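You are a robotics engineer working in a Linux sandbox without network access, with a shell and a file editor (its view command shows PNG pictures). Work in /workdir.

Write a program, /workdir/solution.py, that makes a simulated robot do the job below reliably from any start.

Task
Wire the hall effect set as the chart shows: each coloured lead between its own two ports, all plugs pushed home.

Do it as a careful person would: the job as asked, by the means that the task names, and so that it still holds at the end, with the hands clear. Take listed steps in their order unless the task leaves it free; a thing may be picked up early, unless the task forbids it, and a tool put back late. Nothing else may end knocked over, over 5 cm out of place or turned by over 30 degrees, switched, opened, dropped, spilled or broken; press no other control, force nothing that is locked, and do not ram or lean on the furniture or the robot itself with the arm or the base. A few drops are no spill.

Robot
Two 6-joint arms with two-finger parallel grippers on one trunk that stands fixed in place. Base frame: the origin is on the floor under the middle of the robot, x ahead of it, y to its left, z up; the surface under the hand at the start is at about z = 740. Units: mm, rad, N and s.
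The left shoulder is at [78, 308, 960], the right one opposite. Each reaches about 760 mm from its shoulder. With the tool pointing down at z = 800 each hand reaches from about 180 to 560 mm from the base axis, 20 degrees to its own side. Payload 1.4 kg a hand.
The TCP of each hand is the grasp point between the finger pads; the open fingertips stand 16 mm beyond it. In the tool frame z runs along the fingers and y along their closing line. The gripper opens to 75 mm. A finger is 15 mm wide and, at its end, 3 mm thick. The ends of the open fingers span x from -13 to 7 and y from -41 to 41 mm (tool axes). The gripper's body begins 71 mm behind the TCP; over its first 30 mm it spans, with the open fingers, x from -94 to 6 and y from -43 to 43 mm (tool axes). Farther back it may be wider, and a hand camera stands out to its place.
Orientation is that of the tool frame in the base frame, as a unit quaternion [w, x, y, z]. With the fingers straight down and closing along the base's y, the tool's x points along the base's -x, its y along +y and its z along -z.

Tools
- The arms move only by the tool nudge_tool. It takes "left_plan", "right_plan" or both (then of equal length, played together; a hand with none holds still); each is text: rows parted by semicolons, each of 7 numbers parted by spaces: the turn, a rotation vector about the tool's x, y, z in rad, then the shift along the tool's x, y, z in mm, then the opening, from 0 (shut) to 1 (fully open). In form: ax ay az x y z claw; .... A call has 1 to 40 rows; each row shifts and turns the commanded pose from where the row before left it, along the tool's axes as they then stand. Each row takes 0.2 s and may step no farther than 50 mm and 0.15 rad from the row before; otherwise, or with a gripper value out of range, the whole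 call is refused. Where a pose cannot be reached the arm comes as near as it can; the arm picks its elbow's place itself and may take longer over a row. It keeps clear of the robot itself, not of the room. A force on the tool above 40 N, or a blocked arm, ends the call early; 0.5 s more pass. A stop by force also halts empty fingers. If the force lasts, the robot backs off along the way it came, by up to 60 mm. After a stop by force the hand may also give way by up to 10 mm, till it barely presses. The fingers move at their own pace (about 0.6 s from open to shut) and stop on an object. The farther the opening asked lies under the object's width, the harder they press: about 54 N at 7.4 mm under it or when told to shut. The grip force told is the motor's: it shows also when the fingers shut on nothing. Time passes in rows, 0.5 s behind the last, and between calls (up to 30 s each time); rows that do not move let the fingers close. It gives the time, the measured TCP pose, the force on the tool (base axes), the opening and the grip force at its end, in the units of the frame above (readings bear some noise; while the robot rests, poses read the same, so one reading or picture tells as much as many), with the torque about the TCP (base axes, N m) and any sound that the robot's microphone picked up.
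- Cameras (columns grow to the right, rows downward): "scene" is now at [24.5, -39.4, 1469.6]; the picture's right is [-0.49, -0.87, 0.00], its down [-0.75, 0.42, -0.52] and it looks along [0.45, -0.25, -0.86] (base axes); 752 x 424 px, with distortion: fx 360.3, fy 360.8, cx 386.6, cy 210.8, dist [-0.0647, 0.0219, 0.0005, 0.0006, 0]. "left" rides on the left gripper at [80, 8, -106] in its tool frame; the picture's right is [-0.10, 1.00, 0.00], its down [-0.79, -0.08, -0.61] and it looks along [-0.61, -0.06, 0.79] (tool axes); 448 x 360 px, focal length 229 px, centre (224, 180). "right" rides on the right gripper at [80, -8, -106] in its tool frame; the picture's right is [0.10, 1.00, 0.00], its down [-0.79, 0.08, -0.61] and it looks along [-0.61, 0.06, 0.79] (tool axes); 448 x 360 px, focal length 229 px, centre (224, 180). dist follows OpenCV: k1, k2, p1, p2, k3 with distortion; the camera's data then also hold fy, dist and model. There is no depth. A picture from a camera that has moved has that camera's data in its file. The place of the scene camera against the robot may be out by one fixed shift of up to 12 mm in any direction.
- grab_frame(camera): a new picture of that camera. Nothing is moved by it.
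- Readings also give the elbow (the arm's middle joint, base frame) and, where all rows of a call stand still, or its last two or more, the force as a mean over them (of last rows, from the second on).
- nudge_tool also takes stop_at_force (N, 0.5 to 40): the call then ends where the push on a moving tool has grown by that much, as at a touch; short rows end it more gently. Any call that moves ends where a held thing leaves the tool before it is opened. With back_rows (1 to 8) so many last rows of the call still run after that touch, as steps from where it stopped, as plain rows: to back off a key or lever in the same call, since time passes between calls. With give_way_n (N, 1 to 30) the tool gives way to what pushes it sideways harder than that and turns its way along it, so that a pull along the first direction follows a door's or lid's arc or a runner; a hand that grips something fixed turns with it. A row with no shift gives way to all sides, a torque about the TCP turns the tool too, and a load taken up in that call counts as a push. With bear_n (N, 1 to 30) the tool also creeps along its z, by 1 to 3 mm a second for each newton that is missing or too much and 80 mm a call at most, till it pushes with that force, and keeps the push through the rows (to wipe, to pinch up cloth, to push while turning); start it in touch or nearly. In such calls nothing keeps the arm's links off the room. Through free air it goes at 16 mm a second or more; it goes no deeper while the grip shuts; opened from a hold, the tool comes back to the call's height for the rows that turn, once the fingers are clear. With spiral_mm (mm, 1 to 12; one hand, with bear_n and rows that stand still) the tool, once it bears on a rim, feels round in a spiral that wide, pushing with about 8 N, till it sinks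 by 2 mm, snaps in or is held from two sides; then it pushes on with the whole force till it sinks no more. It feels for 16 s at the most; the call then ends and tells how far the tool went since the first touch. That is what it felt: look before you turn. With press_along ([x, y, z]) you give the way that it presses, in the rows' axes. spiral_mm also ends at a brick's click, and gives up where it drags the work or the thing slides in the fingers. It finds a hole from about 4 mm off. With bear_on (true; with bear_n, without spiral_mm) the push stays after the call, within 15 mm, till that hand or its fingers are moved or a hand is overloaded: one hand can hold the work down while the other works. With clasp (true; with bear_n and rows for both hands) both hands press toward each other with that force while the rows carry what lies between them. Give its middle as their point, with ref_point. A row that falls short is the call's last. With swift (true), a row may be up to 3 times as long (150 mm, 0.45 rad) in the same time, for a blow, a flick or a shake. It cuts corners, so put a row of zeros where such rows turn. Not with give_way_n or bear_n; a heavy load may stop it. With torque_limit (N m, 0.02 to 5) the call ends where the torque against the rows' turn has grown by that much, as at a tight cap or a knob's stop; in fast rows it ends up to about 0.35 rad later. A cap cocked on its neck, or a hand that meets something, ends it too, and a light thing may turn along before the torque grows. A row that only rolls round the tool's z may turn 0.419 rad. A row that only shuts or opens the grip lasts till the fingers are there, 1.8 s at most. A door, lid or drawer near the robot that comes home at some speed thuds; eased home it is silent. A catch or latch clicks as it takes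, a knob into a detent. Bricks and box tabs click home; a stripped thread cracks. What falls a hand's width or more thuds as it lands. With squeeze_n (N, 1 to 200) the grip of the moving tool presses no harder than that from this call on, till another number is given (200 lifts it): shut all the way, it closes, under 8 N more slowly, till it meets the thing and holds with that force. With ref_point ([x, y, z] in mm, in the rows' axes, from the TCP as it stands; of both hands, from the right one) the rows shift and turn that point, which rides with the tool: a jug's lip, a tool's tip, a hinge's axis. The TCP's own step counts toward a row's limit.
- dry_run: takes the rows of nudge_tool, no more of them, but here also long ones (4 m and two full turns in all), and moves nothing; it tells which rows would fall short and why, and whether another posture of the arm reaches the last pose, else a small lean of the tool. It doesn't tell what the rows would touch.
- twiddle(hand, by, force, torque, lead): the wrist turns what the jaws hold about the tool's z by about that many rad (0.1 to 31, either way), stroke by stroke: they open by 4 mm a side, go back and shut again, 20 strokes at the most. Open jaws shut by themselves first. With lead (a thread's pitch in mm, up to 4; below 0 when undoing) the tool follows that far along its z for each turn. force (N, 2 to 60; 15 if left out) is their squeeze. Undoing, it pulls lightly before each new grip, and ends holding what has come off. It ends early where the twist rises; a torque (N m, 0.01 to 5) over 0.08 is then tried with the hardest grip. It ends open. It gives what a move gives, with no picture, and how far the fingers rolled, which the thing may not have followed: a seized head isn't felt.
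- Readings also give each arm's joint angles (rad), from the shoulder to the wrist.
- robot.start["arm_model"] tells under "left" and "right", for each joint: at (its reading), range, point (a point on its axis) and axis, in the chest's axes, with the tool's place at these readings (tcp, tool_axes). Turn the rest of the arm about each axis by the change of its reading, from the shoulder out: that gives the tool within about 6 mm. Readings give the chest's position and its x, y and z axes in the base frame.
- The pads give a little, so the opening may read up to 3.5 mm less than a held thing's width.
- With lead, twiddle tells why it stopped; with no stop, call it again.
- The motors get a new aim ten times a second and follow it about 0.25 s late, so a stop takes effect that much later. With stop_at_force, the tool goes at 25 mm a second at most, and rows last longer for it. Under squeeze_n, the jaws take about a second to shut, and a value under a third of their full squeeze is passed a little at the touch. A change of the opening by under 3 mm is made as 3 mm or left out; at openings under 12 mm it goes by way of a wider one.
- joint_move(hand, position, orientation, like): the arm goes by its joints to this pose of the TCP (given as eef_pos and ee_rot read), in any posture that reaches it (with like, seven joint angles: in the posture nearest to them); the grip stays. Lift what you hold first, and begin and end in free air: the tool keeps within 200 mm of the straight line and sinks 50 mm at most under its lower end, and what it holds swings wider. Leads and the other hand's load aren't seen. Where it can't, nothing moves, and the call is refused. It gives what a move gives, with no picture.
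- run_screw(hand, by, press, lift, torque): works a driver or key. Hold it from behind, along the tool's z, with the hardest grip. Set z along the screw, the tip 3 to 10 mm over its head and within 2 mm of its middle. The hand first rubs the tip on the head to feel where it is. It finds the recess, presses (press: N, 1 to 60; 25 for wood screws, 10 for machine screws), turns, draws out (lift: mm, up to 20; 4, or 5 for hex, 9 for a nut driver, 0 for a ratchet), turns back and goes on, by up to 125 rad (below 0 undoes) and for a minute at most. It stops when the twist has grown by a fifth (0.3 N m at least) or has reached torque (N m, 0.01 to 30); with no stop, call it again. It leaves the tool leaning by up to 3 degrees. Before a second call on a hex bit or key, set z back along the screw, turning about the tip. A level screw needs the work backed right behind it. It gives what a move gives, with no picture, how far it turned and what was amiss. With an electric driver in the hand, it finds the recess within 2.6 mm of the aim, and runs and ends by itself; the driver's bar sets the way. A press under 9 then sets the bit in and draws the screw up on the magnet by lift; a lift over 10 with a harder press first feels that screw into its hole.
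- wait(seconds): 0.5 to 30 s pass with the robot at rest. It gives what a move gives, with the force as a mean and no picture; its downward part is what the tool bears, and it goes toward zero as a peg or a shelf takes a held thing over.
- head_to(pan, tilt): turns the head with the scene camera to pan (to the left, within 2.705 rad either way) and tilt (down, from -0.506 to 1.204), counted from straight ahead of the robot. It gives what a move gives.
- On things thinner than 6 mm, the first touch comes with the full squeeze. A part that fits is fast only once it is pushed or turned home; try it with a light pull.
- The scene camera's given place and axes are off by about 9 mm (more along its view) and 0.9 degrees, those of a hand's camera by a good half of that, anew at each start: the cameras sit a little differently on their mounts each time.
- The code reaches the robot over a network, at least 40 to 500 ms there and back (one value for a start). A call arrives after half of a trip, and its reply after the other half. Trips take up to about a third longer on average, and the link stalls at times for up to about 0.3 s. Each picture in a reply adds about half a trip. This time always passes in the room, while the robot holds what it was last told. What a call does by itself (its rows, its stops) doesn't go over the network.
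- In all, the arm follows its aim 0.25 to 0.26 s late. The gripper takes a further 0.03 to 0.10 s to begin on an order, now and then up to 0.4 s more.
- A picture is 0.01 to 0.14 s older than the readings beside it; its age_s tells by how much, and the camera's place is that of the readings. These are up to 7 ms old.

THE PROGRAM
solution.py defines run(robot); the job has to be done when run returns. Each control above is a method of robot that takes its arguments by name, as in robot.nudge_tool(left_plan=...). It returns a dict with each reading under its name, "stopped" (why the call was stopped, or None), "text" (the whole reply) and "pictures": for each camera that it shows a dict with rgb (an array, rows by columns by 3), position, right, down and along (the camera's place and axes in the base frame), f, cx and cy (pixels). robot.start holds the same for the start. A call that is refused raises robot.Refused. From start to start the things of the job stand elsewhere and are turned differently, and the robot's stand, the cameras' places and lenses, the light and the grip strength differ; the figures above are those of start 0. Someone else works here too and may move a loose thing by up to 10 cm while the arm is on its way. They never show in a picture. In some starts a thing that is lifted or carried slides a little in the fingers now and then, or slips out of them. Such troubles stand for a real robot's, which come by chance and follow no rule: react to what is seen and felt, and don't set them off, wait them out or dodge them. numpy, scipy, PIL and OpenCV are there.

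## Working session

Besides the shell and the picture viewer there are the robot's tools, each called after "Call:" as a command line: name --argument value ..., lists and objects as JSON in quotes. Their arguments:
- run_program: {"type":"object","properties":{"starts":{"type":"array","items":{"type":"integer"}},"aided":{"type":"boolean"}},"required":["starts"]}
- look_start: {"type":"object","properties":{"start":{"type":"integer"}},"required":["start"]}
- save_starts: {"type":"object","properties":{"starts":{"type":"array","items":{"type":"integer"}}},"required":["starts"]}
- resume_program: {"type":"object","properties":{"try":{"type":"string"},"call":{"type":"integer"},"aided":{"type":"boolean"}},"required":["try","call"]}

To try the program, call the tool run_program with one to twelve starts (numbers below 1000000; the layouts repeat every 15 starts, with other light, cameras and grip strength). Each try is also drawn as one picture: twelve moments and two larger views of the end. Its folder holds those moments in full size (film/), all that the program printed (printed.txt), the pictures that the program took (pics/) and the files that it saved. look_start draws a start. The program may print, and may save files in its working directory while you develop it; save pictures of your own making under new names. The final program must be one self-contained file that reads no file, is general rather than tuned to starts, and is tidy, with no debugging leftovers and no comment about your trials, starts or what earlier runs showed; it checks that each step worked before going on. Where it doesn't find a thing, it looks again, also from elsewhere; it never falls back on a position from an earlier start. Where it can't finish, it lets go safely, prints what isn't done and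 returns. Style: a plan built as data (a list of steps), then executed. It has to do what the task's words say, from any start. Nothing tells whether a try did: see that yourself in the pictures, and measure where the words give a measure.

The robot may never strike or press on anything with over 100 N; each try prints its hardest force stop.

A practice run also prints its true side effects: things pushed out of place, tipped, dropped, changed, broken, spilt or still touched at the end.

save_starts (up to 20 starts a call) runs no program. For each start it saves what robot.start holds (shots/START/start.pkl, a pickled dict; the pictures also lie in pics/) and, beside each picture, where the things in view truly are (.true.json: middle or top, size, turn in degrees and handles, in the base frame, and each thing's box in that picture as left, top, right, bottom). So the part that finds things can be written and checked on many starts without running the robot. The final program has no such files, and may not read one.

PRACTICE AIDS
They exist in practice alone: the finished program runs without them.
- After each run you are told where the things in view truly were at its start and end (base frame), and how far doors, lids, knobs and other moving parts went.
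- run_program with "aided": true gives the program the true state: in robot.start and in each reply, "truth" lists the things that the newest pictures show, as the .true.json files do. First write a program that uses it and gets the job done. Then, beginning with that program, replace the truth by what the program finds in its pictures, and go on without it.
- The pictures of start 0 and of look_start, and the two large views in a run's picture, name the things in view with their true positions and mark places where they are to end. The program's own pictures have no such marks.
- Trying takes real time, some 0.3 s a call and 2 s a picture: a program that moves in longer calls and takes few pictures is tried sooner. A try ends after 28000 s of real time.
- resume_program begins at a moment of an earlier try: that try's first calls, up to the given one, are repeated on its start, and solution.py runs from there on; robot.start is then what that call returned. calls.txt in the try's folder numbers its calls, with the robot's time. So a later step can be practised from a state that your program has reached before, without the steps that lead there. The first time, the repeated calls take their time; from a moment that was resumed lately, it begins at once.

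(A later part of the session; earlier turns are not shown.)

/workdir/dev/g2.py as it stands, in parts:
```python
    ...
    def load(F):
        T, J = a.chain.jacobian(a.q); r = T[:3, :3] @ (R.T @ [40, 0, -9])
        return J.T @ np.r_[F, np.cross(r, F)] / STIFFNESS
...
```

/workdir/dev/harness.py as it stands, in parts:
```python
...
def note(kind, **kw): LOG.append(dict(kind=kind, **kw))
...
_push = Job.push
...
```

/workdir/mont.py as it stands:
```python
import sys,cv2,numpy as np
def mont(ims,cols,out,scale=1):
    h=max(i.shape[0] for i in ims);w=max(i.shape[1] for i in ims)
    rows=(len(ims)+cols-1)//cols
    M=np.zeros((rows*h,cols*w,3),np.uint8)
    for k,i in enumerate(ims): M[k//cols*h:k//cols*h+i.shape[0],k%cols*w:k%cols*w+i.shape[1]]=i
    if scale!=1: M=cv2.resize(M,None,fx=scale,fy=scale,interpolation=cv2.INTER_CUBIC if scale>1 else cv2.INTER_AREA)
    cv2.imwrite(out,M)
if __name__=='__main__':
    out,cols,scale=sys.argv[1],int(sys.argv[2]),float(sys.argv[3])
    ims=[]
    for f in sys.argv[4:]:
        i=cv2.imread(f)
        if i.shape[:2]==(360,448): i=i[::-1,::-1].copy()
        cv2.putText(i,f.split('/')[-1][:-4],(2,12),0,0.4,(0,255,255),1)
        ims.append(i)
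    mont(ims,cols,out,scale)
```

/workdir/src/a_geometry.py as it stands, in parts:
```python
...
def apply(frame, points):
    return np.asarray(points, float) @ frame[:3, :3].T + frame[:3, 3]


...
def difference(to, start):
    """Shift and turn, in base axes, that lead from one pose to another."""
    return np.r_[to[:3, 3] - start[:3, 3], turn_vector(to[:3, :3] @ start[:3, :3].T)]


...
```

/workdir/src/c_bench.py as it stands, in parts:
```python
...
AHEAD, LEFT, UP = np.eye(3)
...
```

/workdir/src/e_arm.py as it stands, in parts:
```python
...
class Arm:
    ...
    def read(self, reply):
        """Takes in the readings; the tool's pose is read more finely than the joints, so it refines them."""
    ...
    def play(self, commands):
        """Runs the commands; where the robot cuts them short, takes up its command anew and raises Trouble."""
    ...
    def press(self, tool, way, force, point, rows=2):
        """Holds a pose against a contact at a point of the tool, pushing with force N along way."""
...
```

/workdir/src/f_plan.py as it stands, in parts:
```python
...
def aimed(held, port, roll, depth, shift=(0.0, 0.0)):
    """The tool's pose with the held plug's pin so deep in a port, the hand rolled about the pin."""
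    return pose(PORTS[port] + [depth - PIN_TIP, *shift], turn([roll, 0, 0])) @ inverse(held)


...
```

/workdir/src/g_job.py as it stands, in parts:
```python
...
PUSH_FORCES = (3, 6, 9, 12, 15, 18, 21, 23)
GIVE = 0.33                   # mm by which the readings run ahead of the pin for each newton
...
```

```bash
cd /workdir && cat src/g_job.py
```

```text
# ---------------------------------------------------------------- the job

HEAD_TILT = 0.92
CARRY_HEIGHT = 75.0           # of the fingertips over the table
PUSH_FORCES = (3, 6, 9, 12, 15, 18, 21, 23)
GIVE = 0.33                   # mm by which the readings run ahead of the pin for each newton
HELD_WIDTHS = (8.0, 11.6)


class Job:
    """The steps of the wiring, and what is known between them."""

    def __init__(self, robot):
        self.robot = robot
        self.arms = [Arm(robot, side) for side in ("left", "right")]
        self.bench = self.chart = self.seen = None
        self.pan = 0.0
        self.filled = {}          # the colour in each port that has its plug
        self.freed = set()        # leads that were lifted clear of the others
        self.mishaps = []         # where grips have failed

    def open_ports(self, colour=None):
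        return [port for port in (self.chart[colour] if colour else range(len(PORTS))) if port not in self.filled]

    # looking at the bench

    def park(self):
        """Takes the empty hands up and out of the scene camera's view."""
        for arm in self.arms:
            if np.abs(arm.joints - arm.parked).max() > 0.25:
                low = self.bench is not None and arm.tool[2, 3] < 130
                up = [shifted(arm.tool, UP * (130 - arm.tool[2, 3]) - AHEAD * 20)] if low else []
                arm.move(*(up if arm.route(up) is not None else []), arm.parked, speed=235, rest=0)

    def scene_views(self):
        """Pictures of the bench in its frame: first the usual one, then with the head turned elsewhere."""
        self.park()
        for pan, tilt in ((0, 0), (0.3, 0.05), (-0.3, 0.05), (0, -0.15), (0, 0.2)):
            wanted = [self.pan + pan, HEAD_TILT + tilt]
            if self.seen != wanted:
                self.robot.head_to(pan=wanted[0], tilt=wanted[1])
                self.seen = wanted
            view = View(self.robot.grab_frame(camera="scene")["pictures"]["scene"])
            bench, fit = find_bench(view, self.bench)
            if fit > (0.8 if self.bench is None else 0.6):
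                yield view.moved(inverse(bench) @ view.frame), bench

    def find_set(self):
        for view, bench in self.scene_views():
            self.chart = read_chart(view)
            if self.chart:
                self.bench, self.pan = bench, math.atan2(bench[1, 3], bench[0, 3])
                for arm in self.arms:
                    arm.calibration.bench = bench
                return
        raise Trouble("the three boxes and their chart are not seen clearly")

    def calibrate(self, arm):
        """Looks at the sockets from poses like those of the work, until the arm knows where it is."""
        self.park()
        out = arm.outward
        back, inner = max(-170, 365 - self.bench[0, 3]), out * 20 - self.bench[1, 3]
        views = [(back, out * 156, 110, 0, 0.8, 0, 75), (back + 30, inner + out * 40, 80, -out * 0.3, 0.7, 0, 75),
                 (back, inner, 65, out * 0.5, 0.45, 0, 24), (-80, inner + out * 20, 65, 0, 0.5, out * 0.4, 12),
                 (-80, out * 270, 65, 0, 0.55, 0, 24), (back, out * 300, 65, -out * 0.6, 0.45, 0, 24)]
        good, way_in = 0, UP * 60
        for x, y, z, yaw, tilt, roll, opening in views * 2:
            tool = pose([x, y, z], turn([-roll, 0, 0]) @ hand_rotation(yaw, tilt))
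            if good < 5 or (good, x, y) == (5, *views[-1][:2]):
                if arm.can_move(shifted(tool, way_in), tool):
                    arm.opening = opening
                    arm.move(shifted(tool, way_in), tool)
                    arm.look(self.open_ports())
                    good, way_in = good + (len(arm.sockets) >= 3), UP * 0
        if good < 3:
            raise Trouble(f"the {arm.side} hand's camera does not find the sockets")

    def survey(self, colour):
        """A survey and the loose plugs of a colour in it; looks from elsewhere where none is seen."""
        for view, _ in self.scene_views():
            survey = Survey(view)
            plugs = survey.plugs(colour)[:len(self.open_ports(colour))]
            if plugs:
                return survey, plugs
        raise Trouble(f"no loose {colour} plug is seen")

    # choosing

    def grips(self, plugs, survey):
        """All ways to take one of the plugs, the best first."""
        found = []
        for plug, arm, backward in itertools.product(plugs, self.arms, (False, True)):
            for tilt in TILTS:
                grip = Grip(arm, plug, tilt, backward)
                if grip.is_possible(self.filled):
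                    grip.risk = copy.copy(grip).avoid(survey.view, survey.shares, 3.0)
                    failed = sum(np.linalg.norm(place - plug.position) < 20 for place in self.mishaps)
                    grip.cost += grip.risk + 5 * failed + 8 * max(0.7 - plug.score, 0)
                    found.append(grip)
        return sorted(found, key=lambda grip: grip.cost)

    def deliveries(self, grips, ports):
        """Pairs of a grip and a port that its arm can take the plug to, the best first."""
        found = []
        for grip, port in itertools.product(grips, ports):
            reach = None if grip.backward else roll_for(grip.arm, grip.held(), port)
            if reach:
                found.append((grip.cost + reach[1] + np.linalg.norm(PORTS[port] - grip.plug.position) / 150, grip, port))
        return [(grip, port) for _, grip, port in sorted(found, key=lambda option: option[0])]

    def places(self, survey, colour, port, allowed):
        """Free places, the best first, from which an arm could take a plug to a port."""
        options = grid(np.arange(max(372 - self.bench[0, 3], MAT_FRONT + 70), -104, 15.0), np.arange(-360, 361, 15.0), [0, -0.45, 0.45])
        points = np.c_[options[:, :2], [SLEEVE_RADIUS] * len(options)]
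        ahead = yaw_rotations(options[:, 2])[:, :, 0]
        costs = (sum(survey.crowding(colour, points + ahead * along) * weight for along, weight in ((-22, 10), (-6, 22), (12, 10)))
                 + np.linalg.norm(points - PORTS[port], axis=1) / 200 + np.abs(options[:, 2])
                 + np.maximum(400 - self.bench[0, 3] - options[:, 0], 0) / 40 + np.maximum(options[:, 0] + 135, 0) / 30)
        takers = [(arm, tilt) for arm in self.arms for tilt in (0.5, 0.6)
                  if roll_for(arm, Grip(arm, Plug(colour, points[0], 0), tilt).held(), port)]
        for k in np.argsort(costs):
            place = Plug(colour, points[k], options[k, 2])
            if allowed(place) and any(Grip(arm, Plug(colour, points[k] - LEFT * arm.outward * 30 + AHEAD * 10, place.yaw), tilt)
                                      .is_possible(self.filled) for arm, tilt in takers):
                yield place

    def setting_down(self, grip, place):
        """The grip as it stands when it has laid its plug at a place; None if the arm cannot do that."""
        moved = copy.copy(grip)
        moved.plug, moved.aside, moved.opening = place, 0.0, 20.0
        return moved if moved.is_possible(self.filled) else None

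    def plan_lift(self, grip, ports, survey):
        """Actions that lift a lead clear by one plug, lay the other where it can be taken, and deliver or set down the first."""
        colour, arm = grip.plug.colour, grip.arm
        port = next((port for _, port in self.deliveries([grip], ports)), None)
        if port is None:
            port, other = sorted(ports, key=lambda p: -arm.outward * PORTS[p, 1])
            downs = (self.setting_down(grip, place) for place in self.places(survey, colour, port, lambda p: self.setting_down(grip, p)))
            ends = [(down.plug.position, (self.set_down, down)) for down in itertools.islice(downs, 0, 30, 6)]
        else:
            other = next(p for p in ports if p != port)
            ends = [(PORTS[port], (self.insert, port))]
        for end, last in ends:
            def allowed(place):
                offset = apply(inverse(place.frame), end)
                return (abs(offset[1]) > 70 and np.linalg.norm(offset) < 280
                        and all(arm.solve(tool) is not None for tool in laying_path(grip, place, end)))
            for tail in itertools.islice(self.places(survey, colour, other, allowed), 0, 40, 4):
                path = laying_path(grip, tail, end)
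                if arm.can_move(*path):
                    return [(self.pick, grip), (self.lift_out, path), last]
        return None

    def plan_shift(self, grip, ports, survey):
        """Actions that set a plug down where it can be taken to its port."""
        colour = grip.plug.colour
        anchors = [PORTS[port] for port in self.chart[colour] if port in self.filled]

        def allowed(place):
            return (all(np.linalg.norm(place.position - anchor) < 330 for anchor in anchors)
                    and np.linalg.norm(place.position - grip.plug.position) > 25 and self.setting_down(grip, place))
        place = next(self.places(survey, colour, ports[0], allowed), None)
        return place and [(self.pick, grip), (self.set_down, self.setting_down(grip, place))]

    def next_actions(self, colour):
        """What to do next for a lead, as a list of actions with their arguments."""
        ports = self.open_ports(colour)
        survey, plugs = self.survey(colour)
        self.last_survey = survey
        grips = self.grips(plugs, survey)
        direct = self.deliveries(grips, ports)
        clean = [(grip, port) for grip, port in direct if grip.risk < 5]
        if len(ports) == 2:
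            both = [(a, p) for a, p in clean if any(b.plug is not a.plug and q != p for b, q in clean)]
            tangled = colour not in self.freed and survey.touches(colour, set(self.filled.values()))
            choices = [] if tangled else both or (clean if colour in self.freed else [])
        else:
            choices = direct
        for grip, port in choices[:6]:
            if grip.arm.can_move(grip.tool(120), grip.tool()):
                return [(self.pick, grip), (self.insert, port)]
        served = {id(grip) for grip, _ in direct}
        for grip in sorted(grips, key=lambda grip: grip.cost - 2 * (id(grip) in served))[:8]:
            actions = grip.arm.can_move(grip.tool(120), grip.tool()) and (
                len(ports) == 2 and self.plan_lift(grip, ports, survey) or self.plan_shift(grip, ports, survey))
            if actions:
                return actions
        raise Trouble(f"no hand can take a {colour} plug")

    # handling a plug

    def pick(self, grip):
        """Takes a lying plug: looks at it from above, sets the fingertips on the table beside it, and closes."""
        arm, colour, expected = grip.arm, grip.plug.colour, grip.plug
        self.arm, self.colour = arm, colour
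        self.mishaps.append(expected.position)
        arm.opening = 25.0
        arm.move(grip.tool(120), grip.tool(50))
        view, hidden = arm.look(self.open_ports())
        shares = table_shares(view, 61, hidden)
        x, y, _ = expected.position
        near = [plug for plug in find_plugs(view, shares[colour], colour, table_area(x - 45, x + 45, y - 45, y + 45), 4)
                if plug.score > 0.55 and abs(wrap(plug.yaw - expected.yaw)) < 0.6]
        if not near:
            raise Trouble(f"the {expected} is not there")
        grip.plug = min(near, key=lambda plug: np.linalg.norm(plug.position - expected.position))
        grip.avoid(view, shares, 2.0)
        if not grip.is_possible(self.filled):
            raise Trouble(f"the {grip.plug} cannot be taken as it lies")
        arm.opening = grip.opening
        arm.move(shifted(grip.tool(32), -heading(grip.plug.yaw + math.pi * grip.backward) * 3), grip.tool(15), speed=120)
        self.touch_table(arm, grip)
        touch = arm.q, arm.taken_up
        arm.grip(0)
        if not HELD_WIDTHS[0] < arm.width < HELD_WIDTHS[1]:
            width = arm.width
            arm.grip(grip.opening)
            raise Trouble(f"the fingers closed to {width} mm on the {grip.plug}")
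        self.held = grip.held()
        self.held[:3, 3] = (inverse(arm.tool) @ grip.plug.frame)[:3, 3] * [1, 0, 1]
        arm.learn_table(*touch)
        self.held = grip.held()
        self.measure(arm)
        arm.move(shifted(arm.tool, UP * 22), speed=100, rest=0)
        self.measure(arm)
        self.mishaps.pop()

    def touch_table(self, arm, grip):
        arm.move(grip.tool(2), speed=50, rest=0)
        arm.press(grip.tool(), -UP, 2.5, FINGER_TIP * [1, 0, 1], rows=1)

    def measure(self, arm):
        arm.look(self.open_ports(), empty=False)

    def check_held(self, arm):
        if arm.width < HELD_WIDTHS[0] - 4:
            raise Trouble(f"the {self.colour} plug has left the fingers")

    def lift_out(self, path):
        """Lifts the held lead until it hangs free, then lays it down along a path."""
        arm = self.arm
        arm.move(*raising_path(arm, arm.tool), path[0], speed=170, rest=4)
        self.check_held(arm)
        arm.move(*path[1:], speed=150, rest=0)
        self.freed.add(self.colour)

    def carry(self, arm, tool):
        """Waypoints that carry the held plug over the other leads to above a pose."""
        here = arm.tool
        up = shifted(here, UP * (CARRY_HEIGHT - here[2, 3]) + (tool[:3, 3] - here[:3, 3]) * [0.15, 0.15, 0])
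        return [up] if here[2, 3] < CARRY_HEIGHT and arm.solve(up) is not None else []

    def set_down(self, grip):
        """Lays the held plug on the table and lets go of it."""
        arm = self.arm
        arm.move(*self.carry(arm, grip.tool()), grip.tool(CARRY_HEIGHT - 15), grip.tool(14), speed=170)
        self.check_held(arm)
        self.touch_table(arm, grip)
        arm.grip(grip.opening)
        arm.move(grip.tool(35), speed=120, rest=0)

    def insert(self, port):
        """Brings the held plug's pin to a port, feels for the hole and pushes the plug home."""
        arm = self.arm
        reach = roll_for(arm, self.held, port)
        if not reach:
            raise Trouble(f"the {arm.side} arm does not reach port {PORT_NAMES[port]}")
        roll = reach[0]
        before = shifted(aimed(self.held, port, roll, -55), UP * 22)
        arm.move(*self.carry(arm, before), before, aimed(self.held, port, roll, -27), speed=190)
        self.check_held(arm)
        self.measure(arm)
        offsets = grid(*[np.arange(-8, 8.1, 0.5)] * 2)
        belief = (1 + np.sum((offsets / [1.6, 2.2]) ** 2, axis=1) / 4) ** -3
        for attempt in range(8):
            chance = cv2.GaussianBlur(belief.reshape(33, 33), (0, 0), 3.5, borderType=cv2.BORDER_CONSTANT)
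            shift = offsets[chance.argmax()]
            if attempt:
                arm.move(aimed(self.held, port, roll, -26, shift), speed=100, rest=0)
            arm.move(aimed(self.held, port, roll, -8, shift), speed=70)
            arm.move(aimed(self.held, port, roll, 3, shift), speed=45, rest=0)
            touched = apply(arm.tool @ self.held, PIN) - PORTS[port]
            if self.push(arm, port, roll):
                self.filled[port] = self.colour
                self.let_go(arm, roll)
                return
            self.check_held(arm)
            belief *= 1 - 0.9 / (1 + np.exp((np.linalg.norm(offsets - touched[1:], axis=1) - 2.4) / 0.4))
        arm.move(aimed(self.held, port, roll, -30), speed=100, rest=0)
        raise Trouble(f"the {self.colour} plug does not go into port {PORT_NAMES[port]}")

    def push(self, arm, port, roll):
        """Pushes harder and harder as long as the pin sinks in; tells whether the plug snapped home."""
        pin, depths, heard = apply(self.held, PIN), [], len(arm.sounds)
        depth, *shift = apply(arm.tool, pin) - PORTS[port]
        for force in PUSH_FORCES:
            home = any("snap" in sound for sound in arm.sounds[heard:])
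            arm.press(aimed(self.held, port, roll, depth + 3, shift), AHEAD, force, pin, rows=1)
            depth = apply(arm.tool, pin)[0]
            depths.append(depth - GIVE * force)
            if home or (len(depths) == 3 and depths[2] - depths[0] < 1.5 and depths[2] < 7):
                break
        arm.play([arm.command + (arm.q - arm.command) * share for share in (0.4, 0.75, 1.0)])
        return any("snap" in sound for sound in arm.sounds[heard:])

    def let_go(self, arm, roll):
        arm.grip(23.0)
        arm.move(shifted(arm.tool, turn([roll, 0, 0]) @ [-14, 0, 32]), speed=100, rest=0)

    def recover(self):
        """Sets down what a hand still holds, and opens the hands."""
        for arm in self.arms:
            if arm.opening == 0 and arm.width > HELD_WIDTHS[0] - 4:
                tool = arm.tool
                place = [min(tool[0, 3], -120), tool[1, 3], SLEEVE_RADIUS]
                self.set_down(Grip(arm, Plug(self.colour, place, 0.0), BEST_TILT))
            elif arm.opening == 0:
                arm.grip(22.0)

    # the steps of the plan

    def wire(self, colour):
        """Works on a lead until both its plugs are home."""
        for _ in range(8):
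            if not self.open_ports(colour):
                return
            try:
                for action, argument in self.next_actions(colour):
                    action(argument)
            except Trouble as trouble:
                print(f"{colour} lead: {trouble}")
                self.recover()

    def order(self):
        """The colours in the order of work: those whose plugs lie nearest to the boxes, and would be covered, come first."""
        survey = Survey(next(self.scene_views())[0])
        return sorted(COLOURS, key=lambda colour: -min([plug.position[0] for plug in survey.plugs(colour)[:2]], default=-500))
```

```bash
cd /workdir && cat dev/harness.py dev/m1.py b.sh lib.py
```

```text
import pickle, time, sys
np.set_printoptions(suppress=True, linewidth=200, precision=2)
LOG = []
def note(kind, **kw): LOG.append(dict(kind=kind, **kw))
class Spy:
    def __init__(self, robot):
        self.robot, self.start, self.Refused = robot, robot.start, robot.Refused; self.time = 0; self.calls = 0; self.truth = robot.start.get('truth')
    def __getattr__(self, name):
        def call(**kw):
            r = getattr(self.robot, name)(**kw); self.calls += 1
            self.time = r.get('time', self.time); self.truth = r.get('truth', self.truth)
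            if name == 'grab_frame': self.pic = r['pictures'][kw['camera']]; note('pic', cam=kw['camera'], pic=self.pic, truth=r.get('truth'), call=self.calls, time=self.time)
            return r
        return call
_look = Arm.look
def look(self, *a, **k):
    before = self.tool; e0 = self.calibration.errors.copy(); d0 = self.calibration.doubt.copy()
    v, h = _look(self, *a, **k)
    LOG[-1].update(q=self.q.copy(), c=self.command.copy(), width=self.width, frame=v.frame, tool=self.tool, before=before, mount=self.mount, bench=self.bench, bench0=self.calibration.bench, sockets=self.sockets, errors=self.calibration.errors.copy(), e0=e0, d0=d0, args=(a, k))
    return v, h
Arm.look = look
_follow = Arm.follow
def follow(self, path, rest=1):
    q0, c0, j0, lag = self.q.copy(), self.command.copy(), self.joints, {w: l.copy() for w, l in self.lag.items()}
    _follow(self, path, rest)
    note('move', side=self.side, q0=q0, c0=c0, j0=j0, lag=lag, path=np.array(path), q=self.q.copy(), c=self.command.copy(), joints=self.joints, rest=rest, time=self.reply['time'],
         err=difference(self.chain.forward(self.joints), self.chain.forward(path[-1])))
Arm.follow = follow
def save(robot): pickle.dump((robot.start, LOG), open('log.pkl', 'wb'))
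def truth_of(job):
    a = job.arm; T = [t for t in (job.robot.truth or []) if t['name'] == job.colour + ' plug']
    if not T: return None
    tcp = a.chain.forward(a.q)[:3, 3]; t = min(T, key=lambda t: np.linalg.norm(np.array(t['centre']) - tcp))
    return t['centre'], t['yaw'], t.get('tilt')
def traced(name):
    f = getattr(Job, name)
    def g(self, *a, **k):
        d = a[0]
        if isinstance(d, Grip): d = f'{d.arm.side} {d.plug} tilt {d.tilt} back {d.backward} cost {d.cost:.1f}'
        elif isinstance(d, list): d = d[0][:3, 3]
        print(f'[{self.robot.time:.0f} #{self.robot.calls}] {name} {d}'); note('step', name=name, arg=str(d), call=self.robot.calls, time=self.robot.time)
        return f(self, *a, **k)
    setattr(Job, name, g)
for _n in ('pick', 'lift_out', 'set_down', 'insert'): traced(_n)
_measure = Job.measure
def measure(self, arm, *a, **k):
    h0 = self.held.copy(); n = len(LOG); r = _measure(self, arm, *a, **k)
    for l in LOG[n:]:
        if l['kind'] == 'pic': l.update(held0=h0, held=self.held.copy(), colour=self.colour, true=truth_of(self))
    return r
Job.measure = measure
_push = Job.push
def push(self, arm, port, roll):
    tip = lambda: apply(arm.tool @ self.held, PIN) - PORTS[port]
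    t0, tr0 = tip(), truth_of(self); seq = []; press = arm.press
    def spy(tool, way, force, *a, **k):
        n = len(arm.sounds); press(tool, way, force, *a, **k); seq.append((force, round(tip()[0] - GIVE * force, 1), *arm.sounds[n:]))
    arm.press = spy
    try: r = _push(self, arm, port, roll)
    finally: del arm.press
    print('    push', PORT_NAMES[port], 'roll', roll, 'touch', t0.round(1), tr0, ' '.join(f'{s[0]}:{s[1]}' + '!' * (len(s) > 2) for s in seq), r, truth_of(self))
    note('push', port=port, side=arm.side, roll=roll, touch=t0, true0=tr0, seq=seq, ok=r, true1=truth_of(self), colour=self.colour, held=self.held.copy())
    return r
Job.push = push
def run(robot):
    robot = Spy(robot)
    try:
        job = Job(robot); job.find_set()
        for a in job.arms: job.calibrate(a)
        order = job.order(); print(order)
        for c in order: job.wire(c)
        job.park(); s = Survey(next(job.scene_views())[0])
        print('FILLED', len(job.filled), [s.is_filled(p, c) for p, c in job.filled.items()], [a.sounds.count('heard: pop') for a in job.arms])
    finally: save(robot)
#!/bin/bash
cd /workdir; cat src/*.py dev/harness.py dev/$1.py > solution.py; python3 -m py_compile solution.py && echo built
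import glob,pickle,json,sys,os
for _f in sorted(glob.glob('/workdir/src/*.py')): exec(compile(open(_f).read(),_f,'exec'))
from mont import mont
np.set_printoptions(suppress=True,linewidth=200,precision=2)
def bgr(a): return np.clip(a[:,:,::-1],0,255).astype(np.uint8).copy()
```

Call:
run_program --starts '[0]' --aided true

```text
start 0: the program crashed; ended at 86 s after 69 calls; force stops 1, the hardest at 47 N; side effects: hs black lead b is still touched; picture: runs/012_start0/film.png
truly, at the start (base frame, mm): blue lead middle [335.0, 130.0, 743.0]; blue plug middle [448.0, 176.0, 745.0], turned -88.0 degrees; blue plug middle [450.0, 91.0, 745.0], turned -88.0 degrees; red lead middle [342.0, 29.0, 743.0]; red plug middle [463.0, 48.0, 745.0], turned -101.0 degrees; red plug middle [446.0, -35.0, 745.0], turned -101.0 degrees; white lead middle [318.0, -25.0, 743.0]; white plug middle [436.0, 4.0, 745.0], turned -97.0 degrees; white plug middle [426.0, -81.0, 745.0], turned -97.0 degrees; black lead middle [395.0, -143.0, 743.0]; black plug middle [510.0, -101.0, 745.0], turned -91.0 degrees; black plug middle [509.0, -186.0, 745.0], turned -91.0 degrees; yellow lead middle [289.0, -243.0, 743.0]; yellow plug middle [408.0, -271.0, 745.0], turned -124.0 degrees; yellow plug middle [361.0, -342.0, 746.0], turned -123.0 degrees; green lead middle [376.0, -367.0, 743.0]
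truly, at the end (base frame, mm): blue lead middle [335.0, 130.0, 743.0]; blue plug middle [448.0, 176.0, 745.0], turned -88.0 degrees; blue plug middle [450.0, 91.0, 745.0], turned -88.0 degrees; red lead middle [342.0, 29.0, 743.0]; red plug middle [463.0, 48.0, 745.0], turned -101.0 degrees; red plug middle [446.0, -35.0, 745.0], turned -101.0 degrees; white lead middle [318.0, -25.0, 743.0]; white plug middle [436.0, 4.0, 745.0], turned -97.0 degrees; white plug middle [426.0, -81.0, 746.0], turned -97.0 degrees; black lead middle [414.0, -119.0, 750.0]; black plug middle [511.0, -101.0, 746.0], turned -98.0 degrees; black plug middle [541.0, -132.0, 776.0], turned -92.0 degrees; yellow lead middle [289.0, -243.0, 743.0]; yellow plug middle [408.0, -271.0, 745.0], turned -124.0 degrees; yellow plug middle [361.0, -342.0, 746.0], turned -123.0 degrees; green lead middle [376.0, -367.0, 743.0]
port, roll, depth + 3, shift), AHEAD, force, pin, rows=1)
    ~~~~~~~~~^^^^^^^^^^^^^^^^^^^^^^^^^^^^^^^^^^^^^^^^^^^^^^^^^^^^^^^^^^^^^^^^^^^^^^^^^^^
  File "solution.py", line 1376, in spy
    n = len(arm.sounds); press(tool, way, force, *a, **k); seq.append((force, round(tip()[0] - GIVE * force, 1), *arm.sounds[n:]))
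                         ~~~~~^^^^^^^^^^^^^^^^^^^^^^^^^^^
  File "solution.py", line 833, in press
    self.play([self.command + (command - self.command) * k / rows for k in range(1, rows + 1)] + [command])
    ~~~~~~~~~^^^^^^^^^^^^^^^^^^^^^^^^^^^^^^^^^^^^^^^^^^^^^^^^^^^^^^^^^^^^^^^^^^^^^^^^^^^^^^^^^^^^^^^^^^^^^^
  File "solution.py", line 742, in play
    raise Trouble(f"{self.side} arm: {amiss}")
<run_path>.Trouble: right arm: stopped in row 2 (right hand): the arm was blocked; the commanded pose is now the measured one

During handling of the above exception, another exception occurred:

Traceback (most recent call last):
  File "solution.py", line 1390, in run
    for c in order: job.wire(c)
                    ~~~~~~~~^^^
  File "solution.py", line 1313, in wire
    self.recover()
    ~~~~~~~~~~~~^^
  File "solution.py", line 1297, in recover
    self.set_down(Grip(arm, Plug(self.colour, place, 0.0), BEST_TILT))
    ~~~~~~~~~~~~~^^^^^^^^^^^^^^^^^^^^^^^^^^^^^^^^^^^^^^^^^^^^^^^^^^^^^
  File "solution.py", line 1361, in g
    return f(self, *a, **k)
  File "solution.py", line 1237, in set_down
    arm.move(*self.carry(arm, grip.tool()), grip.tool(CARRY_HEIGHT - 15), grip.tool(14), speed=170)
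    ~~~~~~~~^^^^^^^^^^^^^^^^^^^^^^^^^^^^^^^^^^^^^^^^^^^^^^^^^^^^^^^^^^^^^^^^^^^^^^^^^^^^^^^^^^^^^^^
  File "solution.py", line 812, in move
    self.follow(self.timed(path, speed), rest)
    ~~~~~~~~~~~^^^^^^^^^^^^^^^^^^^^^^^^^^^^^^^
  File "solution.py", line 1344, in follow
    _follow(self, path, rest)
    ~~~~~~~^^^^^^^^^^^^^^^^^^
  File "solution.py", line 775, in follow
    self.play(commands + commands[-1:] * rest)
    ~~~~~~~~~^^^^^^^^^^^^^^^^^^^^^^^^^^^^^^^^^
  File "solution.py", line 742, in play
    raise Trouble(f"{self.side} arm: {amiss}")
<run_path>.Trouble: right arm: stopped in row 5 (right hand): the force on the tool passed its limit at 47 N (the readings are from after the stop); the commanded pose is now the measured one
```

```bash
cd /workdir && head -30 runs/012_start0/printed.txt; cat runs/012_start0/calls.txt | cut -c1-200 | tail -30; ls runs/012_start0 runs/012_start0/pics
```

```text
['black', 'green', 'blue', 'red', 'white', 'yellow']
[54 #46] pick right black plug at -53, -74, turned -1 tilt 0.5 back False cost 0.8
[68 #55] insert 6
black lead: right arm: stopped in row 2 (right hand): the arm was blocked; the commanded pose is now the measured one
[83 #67] set_down right black plug at -120, -23, turned 0 tilt 0.5 back False cost 0.0
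Traceback (most recent call last):
  File "solution.py", line 1310, in wire
    action(argument)
    ~~~~~~^^^^^^^^^^
  File "solution.py", line 1361, in g
    return f(self, *a, **k)
  File "solution.py", line 1264, in insert
    if self.push(arm, port, roll):
       ~~~~~~~~~^^^^^^^^^^^^^^^^^
  File "solution.py", line 1378, in push
    try: r = _push(self, arm, port, roll)
             ~~~~~^^^^^^^^^^^^^^^^^^^^^^^
  File "solution.py", line 1279, in push
    arm.press(aimed(self.held, port, roll, depth + 3, shift), AHEAD, force, pin, rows=1)
    ~~~~~~~~~^^^^^^^^^^^^^^^^^^^^^^^^^^^^^^^^^^^^^^^^^^^^^^^^^^^^^^^^^^^^^^^^^^^^^^^^^^^
  File "solution.py", line 1376, in spy
    n = len(arm.sounds); press(tool, way, force, *a, **k); seq.append((force, round(tip()[0] - GIVE * force, 1), *arm.sounds[n:]))
                         ~~~~~^^^^^^^^^^^^^^^^^^^^^^^^^^^
  File "solution.py", line 833, in press
    self.play([self.command + (command - self.command) * k / rows for k in range(1, rows + 1)] + [command])
    ~~~~~~~~~^^^^^^^^^^^^^^^^^^^^^^^^^^^^^^^^^^^^^^^^^^^^^^^^^^^^^^^^^^^^^^^^^^^^^^^^^^^^^^^^^^^^^^^^^^^^^^
  File "solution.py", line 742, in play
    raise Trouble(f"{self.side} arm: {amiss}")
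<run_path>.Trouble: right arm: stopped in row 2 (right hand): the arm was blocked; the commanded pose is now the measured one

40 48.3 s nudge_tool
41 48.5 s grab_frame
42 52.5 s nudge_tool
43 53.9 s head_to
44 54.1 s grab_frame
45 54.9 s grab_frame
46 55.6 s dry_run
47 59.5 s nudge_tool
48 59.6 s grab_frame
49 61.6 s nudge_tool
50 63.1 s nudge_tool
51 64.2 s nudge_tool
52 65.5 s nudge_tool
53 65.7 s grab_frame
54 67.6 s nudge_tool
55 67.8 s grab_frame
56 70.0 s nudge_tool
57 70.2 s grab_frame
58 72.1 s nudge_tool
59 73.7 s nudge_tool
60 74.8 s nudge_tool
61 75.9 s nudge_tool
62 77.0 s nudge_tool
63 78.1 s nudge_tool
64 79.1 s nudge_tool
65 80.3 s nudge_tool
66 82.0 s nudge_tool
67 82.8 s joint_move
68 84.7 s nudge_tool
69 85.6 s joint_move
runs/012_start0:
calls.txt
film
film.png
log.pkl
pics
printed.txt
solution.py

runs/012_start0/pics:
000_left.json
000_left.png
000_right.json
000_right.png
000_scene.json
000_scene.png
005_scene.json
005_scene.png
008_left.json
008_left.png
012_left.json
012_left.png
016_left.json
016_left.png
019_left.json
019_left.png
023_left.json
023_left.png
026_left.json
026_left.png
031_right.json
031_right.png
035_right.json
035_right.png
038_right.json
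038_right.png
042_right.json
042_right.png
045_right.json
045_right.png
049_right.json
049_right.png
053_scene.json
053_scene.png
054_scene.json
054_scene.png
057_right.json
057_right.png
063_right.json
063_right.png
066_right.json
066_right.png
068_right.json
068_right.png
```

View /workdir/runs/012_start0/film.png

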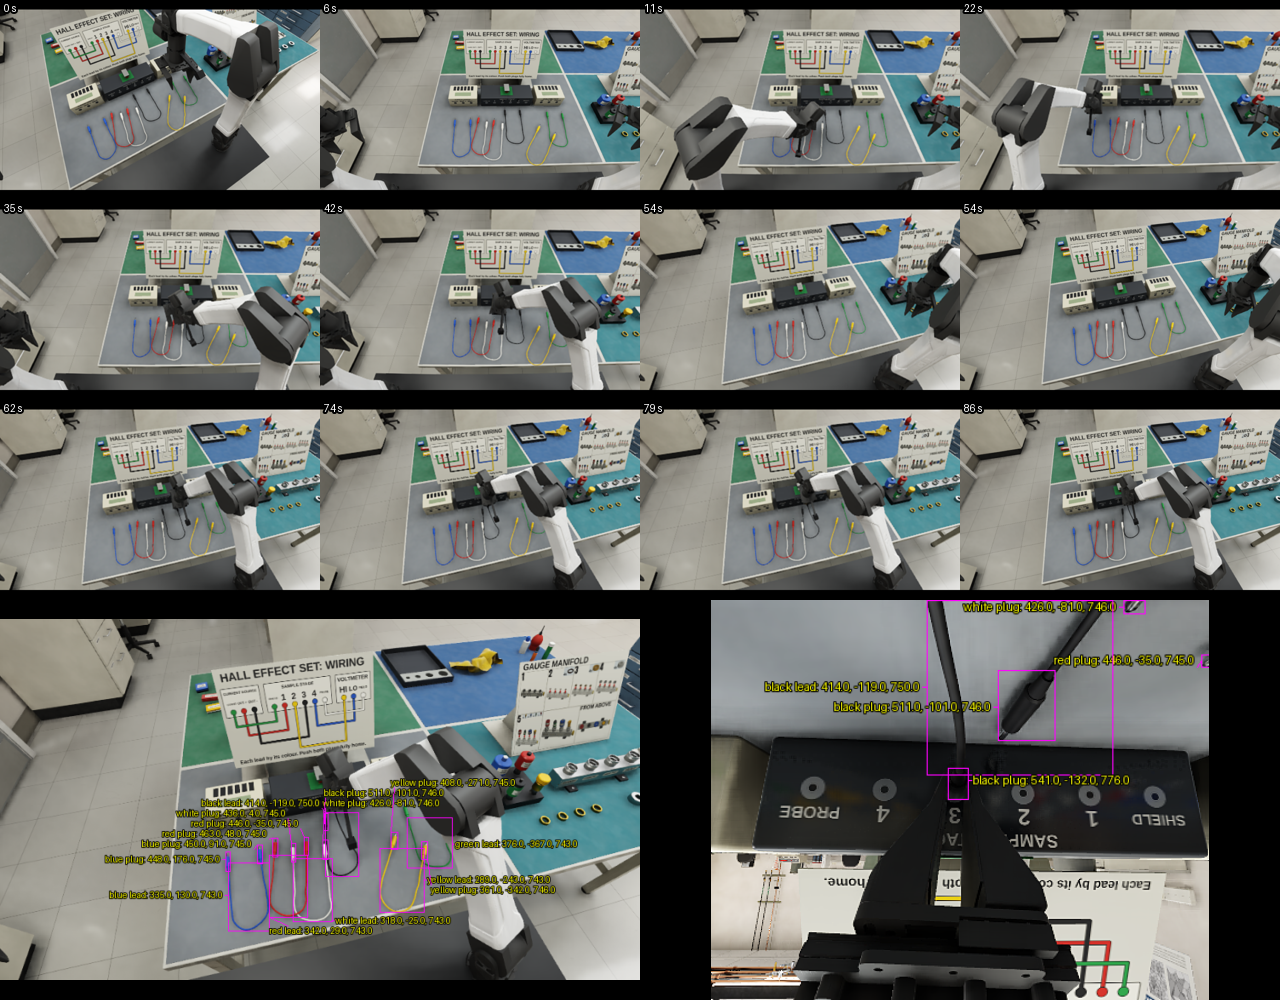

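```bash
cd /workdir && python3 - <<'E'
import re
s=open('dev/harness.py').read()
s=s.replace("""            return r
        return call""","""            else: note('call', name=name, kw=kw, call=self.calls, time=self.time, reply={k: v for k, v in r.items() if k != 'pictures'})
            return r
        return call""")
s=s.replace("""    try: r = _push(self, arm, port, roll)
    finally: del arm.press
    print(""","""    r = 'EXC'
    try: r = _push(self, arm, port, roll)
    except Trouble as t: print('    push trouble', t, seq); raise
    finally: del arm.press
    print(""")
open('dev/harness.py','w').write(s)
E
cat > an1.py <<'E'
from lib import *
st,LOG=pickle.load(open(sys.argv[1]+'/log.pkl','rb'))
for l in LOG:
    if l['kind']=='move': print('move',l['side'],round(l['time'],1),'rest',l['rest'],'err',l['err'][:3].round(1),np.degrees(l['err'][3:]).round(1),'lag',((l['c']-l['q'])*1000).round(0))
    elif l['kind']=='pic' and 'sockets' in l: print('pic',l['cam'],l['call'],list(l['sockets']),'upd',difference(l['tool'],l['before'])[:3].round(1),'tool',l['tool'][:3,3].round(1),l.get('true'))
    elif l['kind']=='step': print(l)
E
python3 an1.py runs/012_start0
```

```text
move left 2.0 rest 0 err [-0.5 -1.   0.4] [-0.  -0.2 -0.1] lag [ -7. -20.  15. -26. -15.  18.]
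move right 4.3 rest 0 err [ 0.8 -2.2 -2.2] [-0.1  0.2 -0.2] lag [ -5.  17. -19. -18.  14. -17.]
move left 10.7 rest 1 err [-2.4  2.  -4. ] [0.8 0.5 0.1] lag [  4.  18.  18. -36.  13. -19.]
pic left 7 [0, 1, 2, 3, 4, 5, 6, 7, 8] upd [  0.8 -16.5   0.2] tool [-171.6  141.5  106.2] None
move left 13.2 rest 1 err [-0.5  0.7 -1.6] [0.1 0.1 0.1] lag [ -6. -28.  16. -29. -18. -17.]
pic left 10 [0, 1, 2, 3, 4, 6, 7, 8, 9, 10, 11] upd [-0.3  0.2  2.6] tool [-140.8  187.4   81. ] None
move left 16.6 rest 1 err [0.4 1.7 0.4] [-0.1  0.  -0.1] lag [  9.  27. -27.  32.  17.  23.]
pic left 13 [1, 3, 4, 5] upd [ 1.4 -2.6  2. ] tool [-168.2  145.7   67.4] None
move left 19.4 rest 1 err [-1.3  0.2  0.5] [ 0.1  0.1 -0.1] lag [ -7.  28.  15. -35. -19. -15.]
pic left 16 [0, 1, 2, 3, 4, 5, 6, 7, 8] upd [-0.3 -0.3 -0.7] tool [-81.6 166.4  64.8] None
move left 22.1 rest 1 err [-2.4  0.8 -3. ] [ 0.1  0.6 -0.1] lag [ -6. -32.  13.  26.  19. -15.]
pic left 19 [2, 3, 4] upd [ 0.2 -0.4  0.6] tool [-82.3 270.3  62.6] None
move left 24.9 rest 1 err [ 1.7 -2.   1.6] [-0.5 -0.4 -0. ] lag [ -8. -27.  15. -27. -14. -19.]
pic left 22 [0, 8, 9, 10, 11] upd [-1.   0.2  1.3] tool [-169.2  298.1   67.9] None
move left 28.8 rest 0 err [-0.1  0.7 -1.4] [-0.2  0.3  0.1] lag [ -6.  17. -22.  28.  15. -16.]
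move right 32.3 rest 1 err [-3.6  0.9 -4.6] [0.3 1.2 0. ] lag [  6.  17.  17. -36. -14.   8.]
pic right 26 [3, 4, 5, 6, 7, 8, 9, 10] upd [  0.7 -18.7 -18.3] tool [-172.9 -173.8   87.1] None
move right 35.5 rest 1 err [-0.3 -0.4 -1.5] [-0.8 -0.2  0.4] lag [  3.  21. -19.  28.   9.  15.]
pic right 29 [0, 3, 4, 6, 7] upd [-1.  -9.6  8.2] tool [-141.3   56.6   86.7] None
move right 38.8 rest 1 err [ 0.3 -0.9  0.7] [-0.2  0.4  0. ] lag [  8.  21. -11.  16.  17.  18.]
pic right 32 [1, 2, 5, 9, 10, 11] upd [2.  2.2 1. ] tool [-167.7  107.8   66.7] None
move right 41.7 rest 1 err [-1.8 -1.5 -6.3] [-0.5  0.5 -0.2] lag [ -8. -37.  16. -30. -24. -17.]
pic right 35 [0, 1, 2, 5, 6, 7] upd [-1.4  0.  -1.6] tool [-83.1  85.   57.1] None
move right 45.4 rest 1 err [ 0.1 -1.7 -0.2] [ 0.3 -0.1 -0.2] lag [ -2.  20. -14.  22. -15. -16.]
pic right 38 [7, 8, 9] upd [2.2 1.4 1.3] tool [ -77.7 -270.3   66.1] None
move right 48.3 rest 1 err [0.1 1.  0.2] [-0.1  0.3  0.2] lag [-10. -33.  20.  16. -21. -16.]
pic right 41 [0, 1, 2, 3, 11] upd [ 0.5 -0.7  0.1] tool [-169.4 -299.7   65.3] None
move right 52.5 rest 0 err [ 0.7 -0.2 -2.7] [ 0.3 -0.1 -0. ] lag [ -6.  17. -20.  27.  20.  18.]
{'kind': 'step', 'name': 'pick', 'arg': 'right black plug at -53, -74, turned -1 tilt 0.5 back False cost 0.8', 'call': 46, 'time': 53.9}
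move right 59.5 rest 1 err [-1.6  1.7 -0.8] [ 0.5  0.2 -0.1] lag [  5.  23.  15. -29. -13.  13.]
pic right 48 [3, 4, 5, 6, 7, 8, 9, 10] upd [ 0.4 -0.2  0.5] tool [-64.8 -72.6  66.6] None
move right 61.6 rest 1 err [-1.   0.2 -0. ] [ 0.1  0.1 -0. ] lag [ -7.  24.  17. -30.  18. -16.]
move right 63.1 rest 0 err [-1.1  0.1 -0.4] [0.1 0.2 0.1] lag [ -7.  24.  16. -31.  17. -15.]
pic right 53 [4, 5, 9] upd [1.4 0.4 1.2] tool [-61.2 -76.5  18.1] ([509.0, -187.0, 746.0], -91.0, 90)
move right 67.6 rest 0 err [-0.5 -1.1 -2.2] [-0.2  0.2 -0.1] lag [ -5. -38. -15.  21.  10. -11.]
pic right 55 [4, 5, 6, 9] upd [0.4 0.8 0. ] tool [-61.3 -76.8  38. ] ([509.0, -187.0, 765.0], -91.0, 90)
{'kind': 'step', 'name': 'insert', 'arg': '6', 'call': 55, 'time': 67.6}
move right 70.0 rest 1 err [-0.1 -0.6 -0.1] [ 0.4 -0.1  0.3] lag [ -4.  28. -23. -18. -11. -10.]
pic right 57 [3, 4, 7, 8] upd [ 0.2  0.4 -0.2] tool [-68.9 -22.7  46.1] ([502.0, -132.0, 773.0], -90.0, 90)
move right 72.1 rest 1 err [0.6 0.6 0.5] [ 0.  -0.1  0.1] lag [ -8.  26. -17.  19. -11. -10.]
move right 73.7 rest 0 err [-4.2  0.7  0.5] [0.  0.5 0.1] lag [-11.  34. -27.  11. -16. -16.]
{'kind': 'step', 'name': 'set_down', 'arg': 'right black plug at -120, -23, turned 0 tilt 0.5 back False cost 0.0', 'call': 67, 'time': 82.8}
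```

```bash
cd /workdir && python3 - <<'E'
s=open('src/g_job.py').read()
old=s[s.index("        for force in PUSH_FORCES:"):s.index("    def let_go")]
new='''        for force in PUSH_FORCES:
            try:
                arm.press(aimed(self.held, port, roll, depth + 3, shift), AHEAD, force, pin, rows=1)
            except Trouble:
                break
            depth = apply(arm.tool, pin)[0]
            depths.append(depth - GIVE * force)
            if any("snap" in sound for sound in arm.sounds[heard:]) or (len(depths) == 3 and depths[2] - depths[0] < 1.5 and depths[2] < 7):
                break
        arm.play([arm.command + (arm.q - arm.command) * share for share in (0.4, 0.75, 1.0)])
        return any("snap" in sound for sound in arm.sounds[heard:])

'''
s=s.replace(old,new)
open('src/g_job.py','w').write(s)
E
./b.sh m1
```

```text
built
```

Call:
run_program --starts '[0]' --aided true

```text
start 0: the program crashed; ended at 440 s after 323 calls; force stops 0; side effects: hs blue lead a is still touched; picture: runs/013_start0/film.png
truly, at the start (base frame, mm): blue lead middle [335.0, 130.0, 743.0]; blue plug middle [448.0, 176.0, 745.0], turned -88.0 degrees; blue plug middle [450.0, 91.0, 745.0], turned -88.0 degrees; red lead middle [342.0, 29.0, 743.0]; red plug middle [463.0, 48.0, 745.0], turned -101.0 degrees; red plug middle [446.0, -35.0, 745.0], turned -101.0 degrees; white lead middle [318.0, -25.0, 743.0]; white plug middle [436.0, 4.0, 745.0], turned -97.0 degrees; white plug middle [426.0, -81.0, 745.0], turned -97.0 degrees; black lead middle [395.0, -143.0, 743.0]; black plug middle [510.0, -101.0, 745.0], turned -91.0 degrees; black plug middle [509.0, -186.0, 745.0], turned -91.0 degrees; yellow lead middle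 [289.0, -243.0, 743.0]; yellow plug middle [408.0, -271.0, 745.0], turned -124.0 degrees; yellow plug middle [361.0, -342.0, 746.0], turned -123.0 degrees; green lead middle [376.0, -367.0, 743.0]
truly, at the end (base frame, mm): blue lead middle [403.0, -167.0, 751.0]; blue plug middle [499.0, -168.0, 757.0], turned -90.0 degrees; blue plug middle [406.0, -41.0, 754.0], turned 7.0 degrees; red lead middle [349.0, 44.0, 743.0]; red plug middle [467.0, 52.0, 746.0], turned -117.0 degrees; red plug middle [447.0, -34.0, 745.0], turned -102.0 degrees; white lead middle [322.0, -7.0, 742.0]; white plug middle [439.0, 8.0, 745.0], turned -101.0 degrees; white plug middle [432.0, -44.0, 745.0], turned -95.0 degrees; black lead middle [519.0, 16.0, 776.0]; black plug middle [543.0, -132.0, 776.0], turned -91.0 degrees; yellow lead middle [333.0, 46.0, 747.0]; yellow plug middle [393.0, -56.0, 745.0], turned 62.0 degrees; yellow plug middle [423.0, -10.0, 752.0], turned 18.0 degrees; green lead middle [451.0, 81.0, 761.0]; wiring chart middle [758.0, -88.0, 911.0], turned -91.0 degrees
.5] ([527.0, -185.0, 785.0], -93.0, 91) 3:3.8 6:4.0 9:4.5 False ([527.0, -185.0, 788.0], -93.0, 89)
    push 4 roll -0.55 touch [ 4.2 -7.1  9.5] ([527.0, -185.0, 784.0], -93.0, 91) 3:3.8 6:4.3 9:4.7 False ([527.0, -185.0, 787.0], -92.0, 89)
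    push 4 roll -0.55 touch [ 4.8 -5.9  8.4] ([527.0, -184.0, 782.0], -93.0, 91) 3:3.5 6:4.4 9:4.5 False ([527.0, -184.0, 783.0], -92.0, 89)
    push 4 roll -0.55 touch [ 4.5 -5.3  9.4] ([527.0, -183.0, 783.0], -93.0, 91) 3:4.0 6:4.2 9:4.5 False ([527.0, -183.0, 785.0], -92.0, 89)
    push 4 roll -0.55 touch [ 4.7 -3.6  7. ] ([527.0, -182.0, 781.0], -92.0, 91) 3:4.0 6:4.1 9:4.3 False ([527.0, -181.0, 783.0], -92.0, 89)
    push 4 roll -0.55 touch [ 4.7 -3.5  7.5] ([527.0, -181.0, 781.0], -93.0, 91) 3:4.0 6:4.0 9:4.3 False ([527.0, -182.0, 783.0], -92.0, 89)
blue lead: the blue plug does not go into port 4
[440 #323] set_down left blue plug at -120, -53, turned 0 tilt 0.5 back False cost 0.0
Traceback (most recent call last):
  File "solution.py", line 1312, in wire
    action(argument)
    ~~~~~~^^^^^^^^^^
  File "solution.py", line 1364, in g
    return f(self, *a, **k)
  File "solution.py", line 1271, in insert
    raise Trouble(f"the {self.colour} plug does not go into port {PORT_NAMES[port]}")
<run_path>.Trouble: the blue plug does not go into port 4

During handling of the above exception, another exception occurred:

Traceback (most recent call last):
  File "solution.py", line 1395, in run
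    for c in order: job.wire(c)
                    ~~~~~~~~^^^
  File "solution.py", line 1315, in wire
    self.recover()
    ~~~~~~~~~~~~^^
  File "solution.py", line 1299, in recover
    self.set_down(Grip(arm, Plug(self.colour, place, 0.0), BEST_TILT))
    ~~~~~~~~~~~~~^^^^^^^^^^^^^^^^^^^^^^^^^^^^^^^^^^^^^^^^^^^^^^^^^^^^^
  File "solution.py", line 1364, in g
    return f(self, *a, **k)
  File "solution.py", line 1237, in set_down
    arm.move(*self.carry(arm, grip.tool()), grip.tool(CARRY_HEIGHT - 15), grip.tool(14), speed=170)
    ~~~~~~~~^^^^^^^^^^^^^^^^^^^^^^^^^^^^^^^^^^^^^^^^^^^^^^^^^^^^^^^^^^^^^^^^^^^^^^^^^^^^^^^^^^^^^^^
  File "solution.py", line 811, in move
    raise Trouble(f"{self.side} arm cannot reach {np.round(waypoints[-1][:3, 3])}")
<run_path>.Trouble: left arm cannot reach [-131.  -53.   31.]
```

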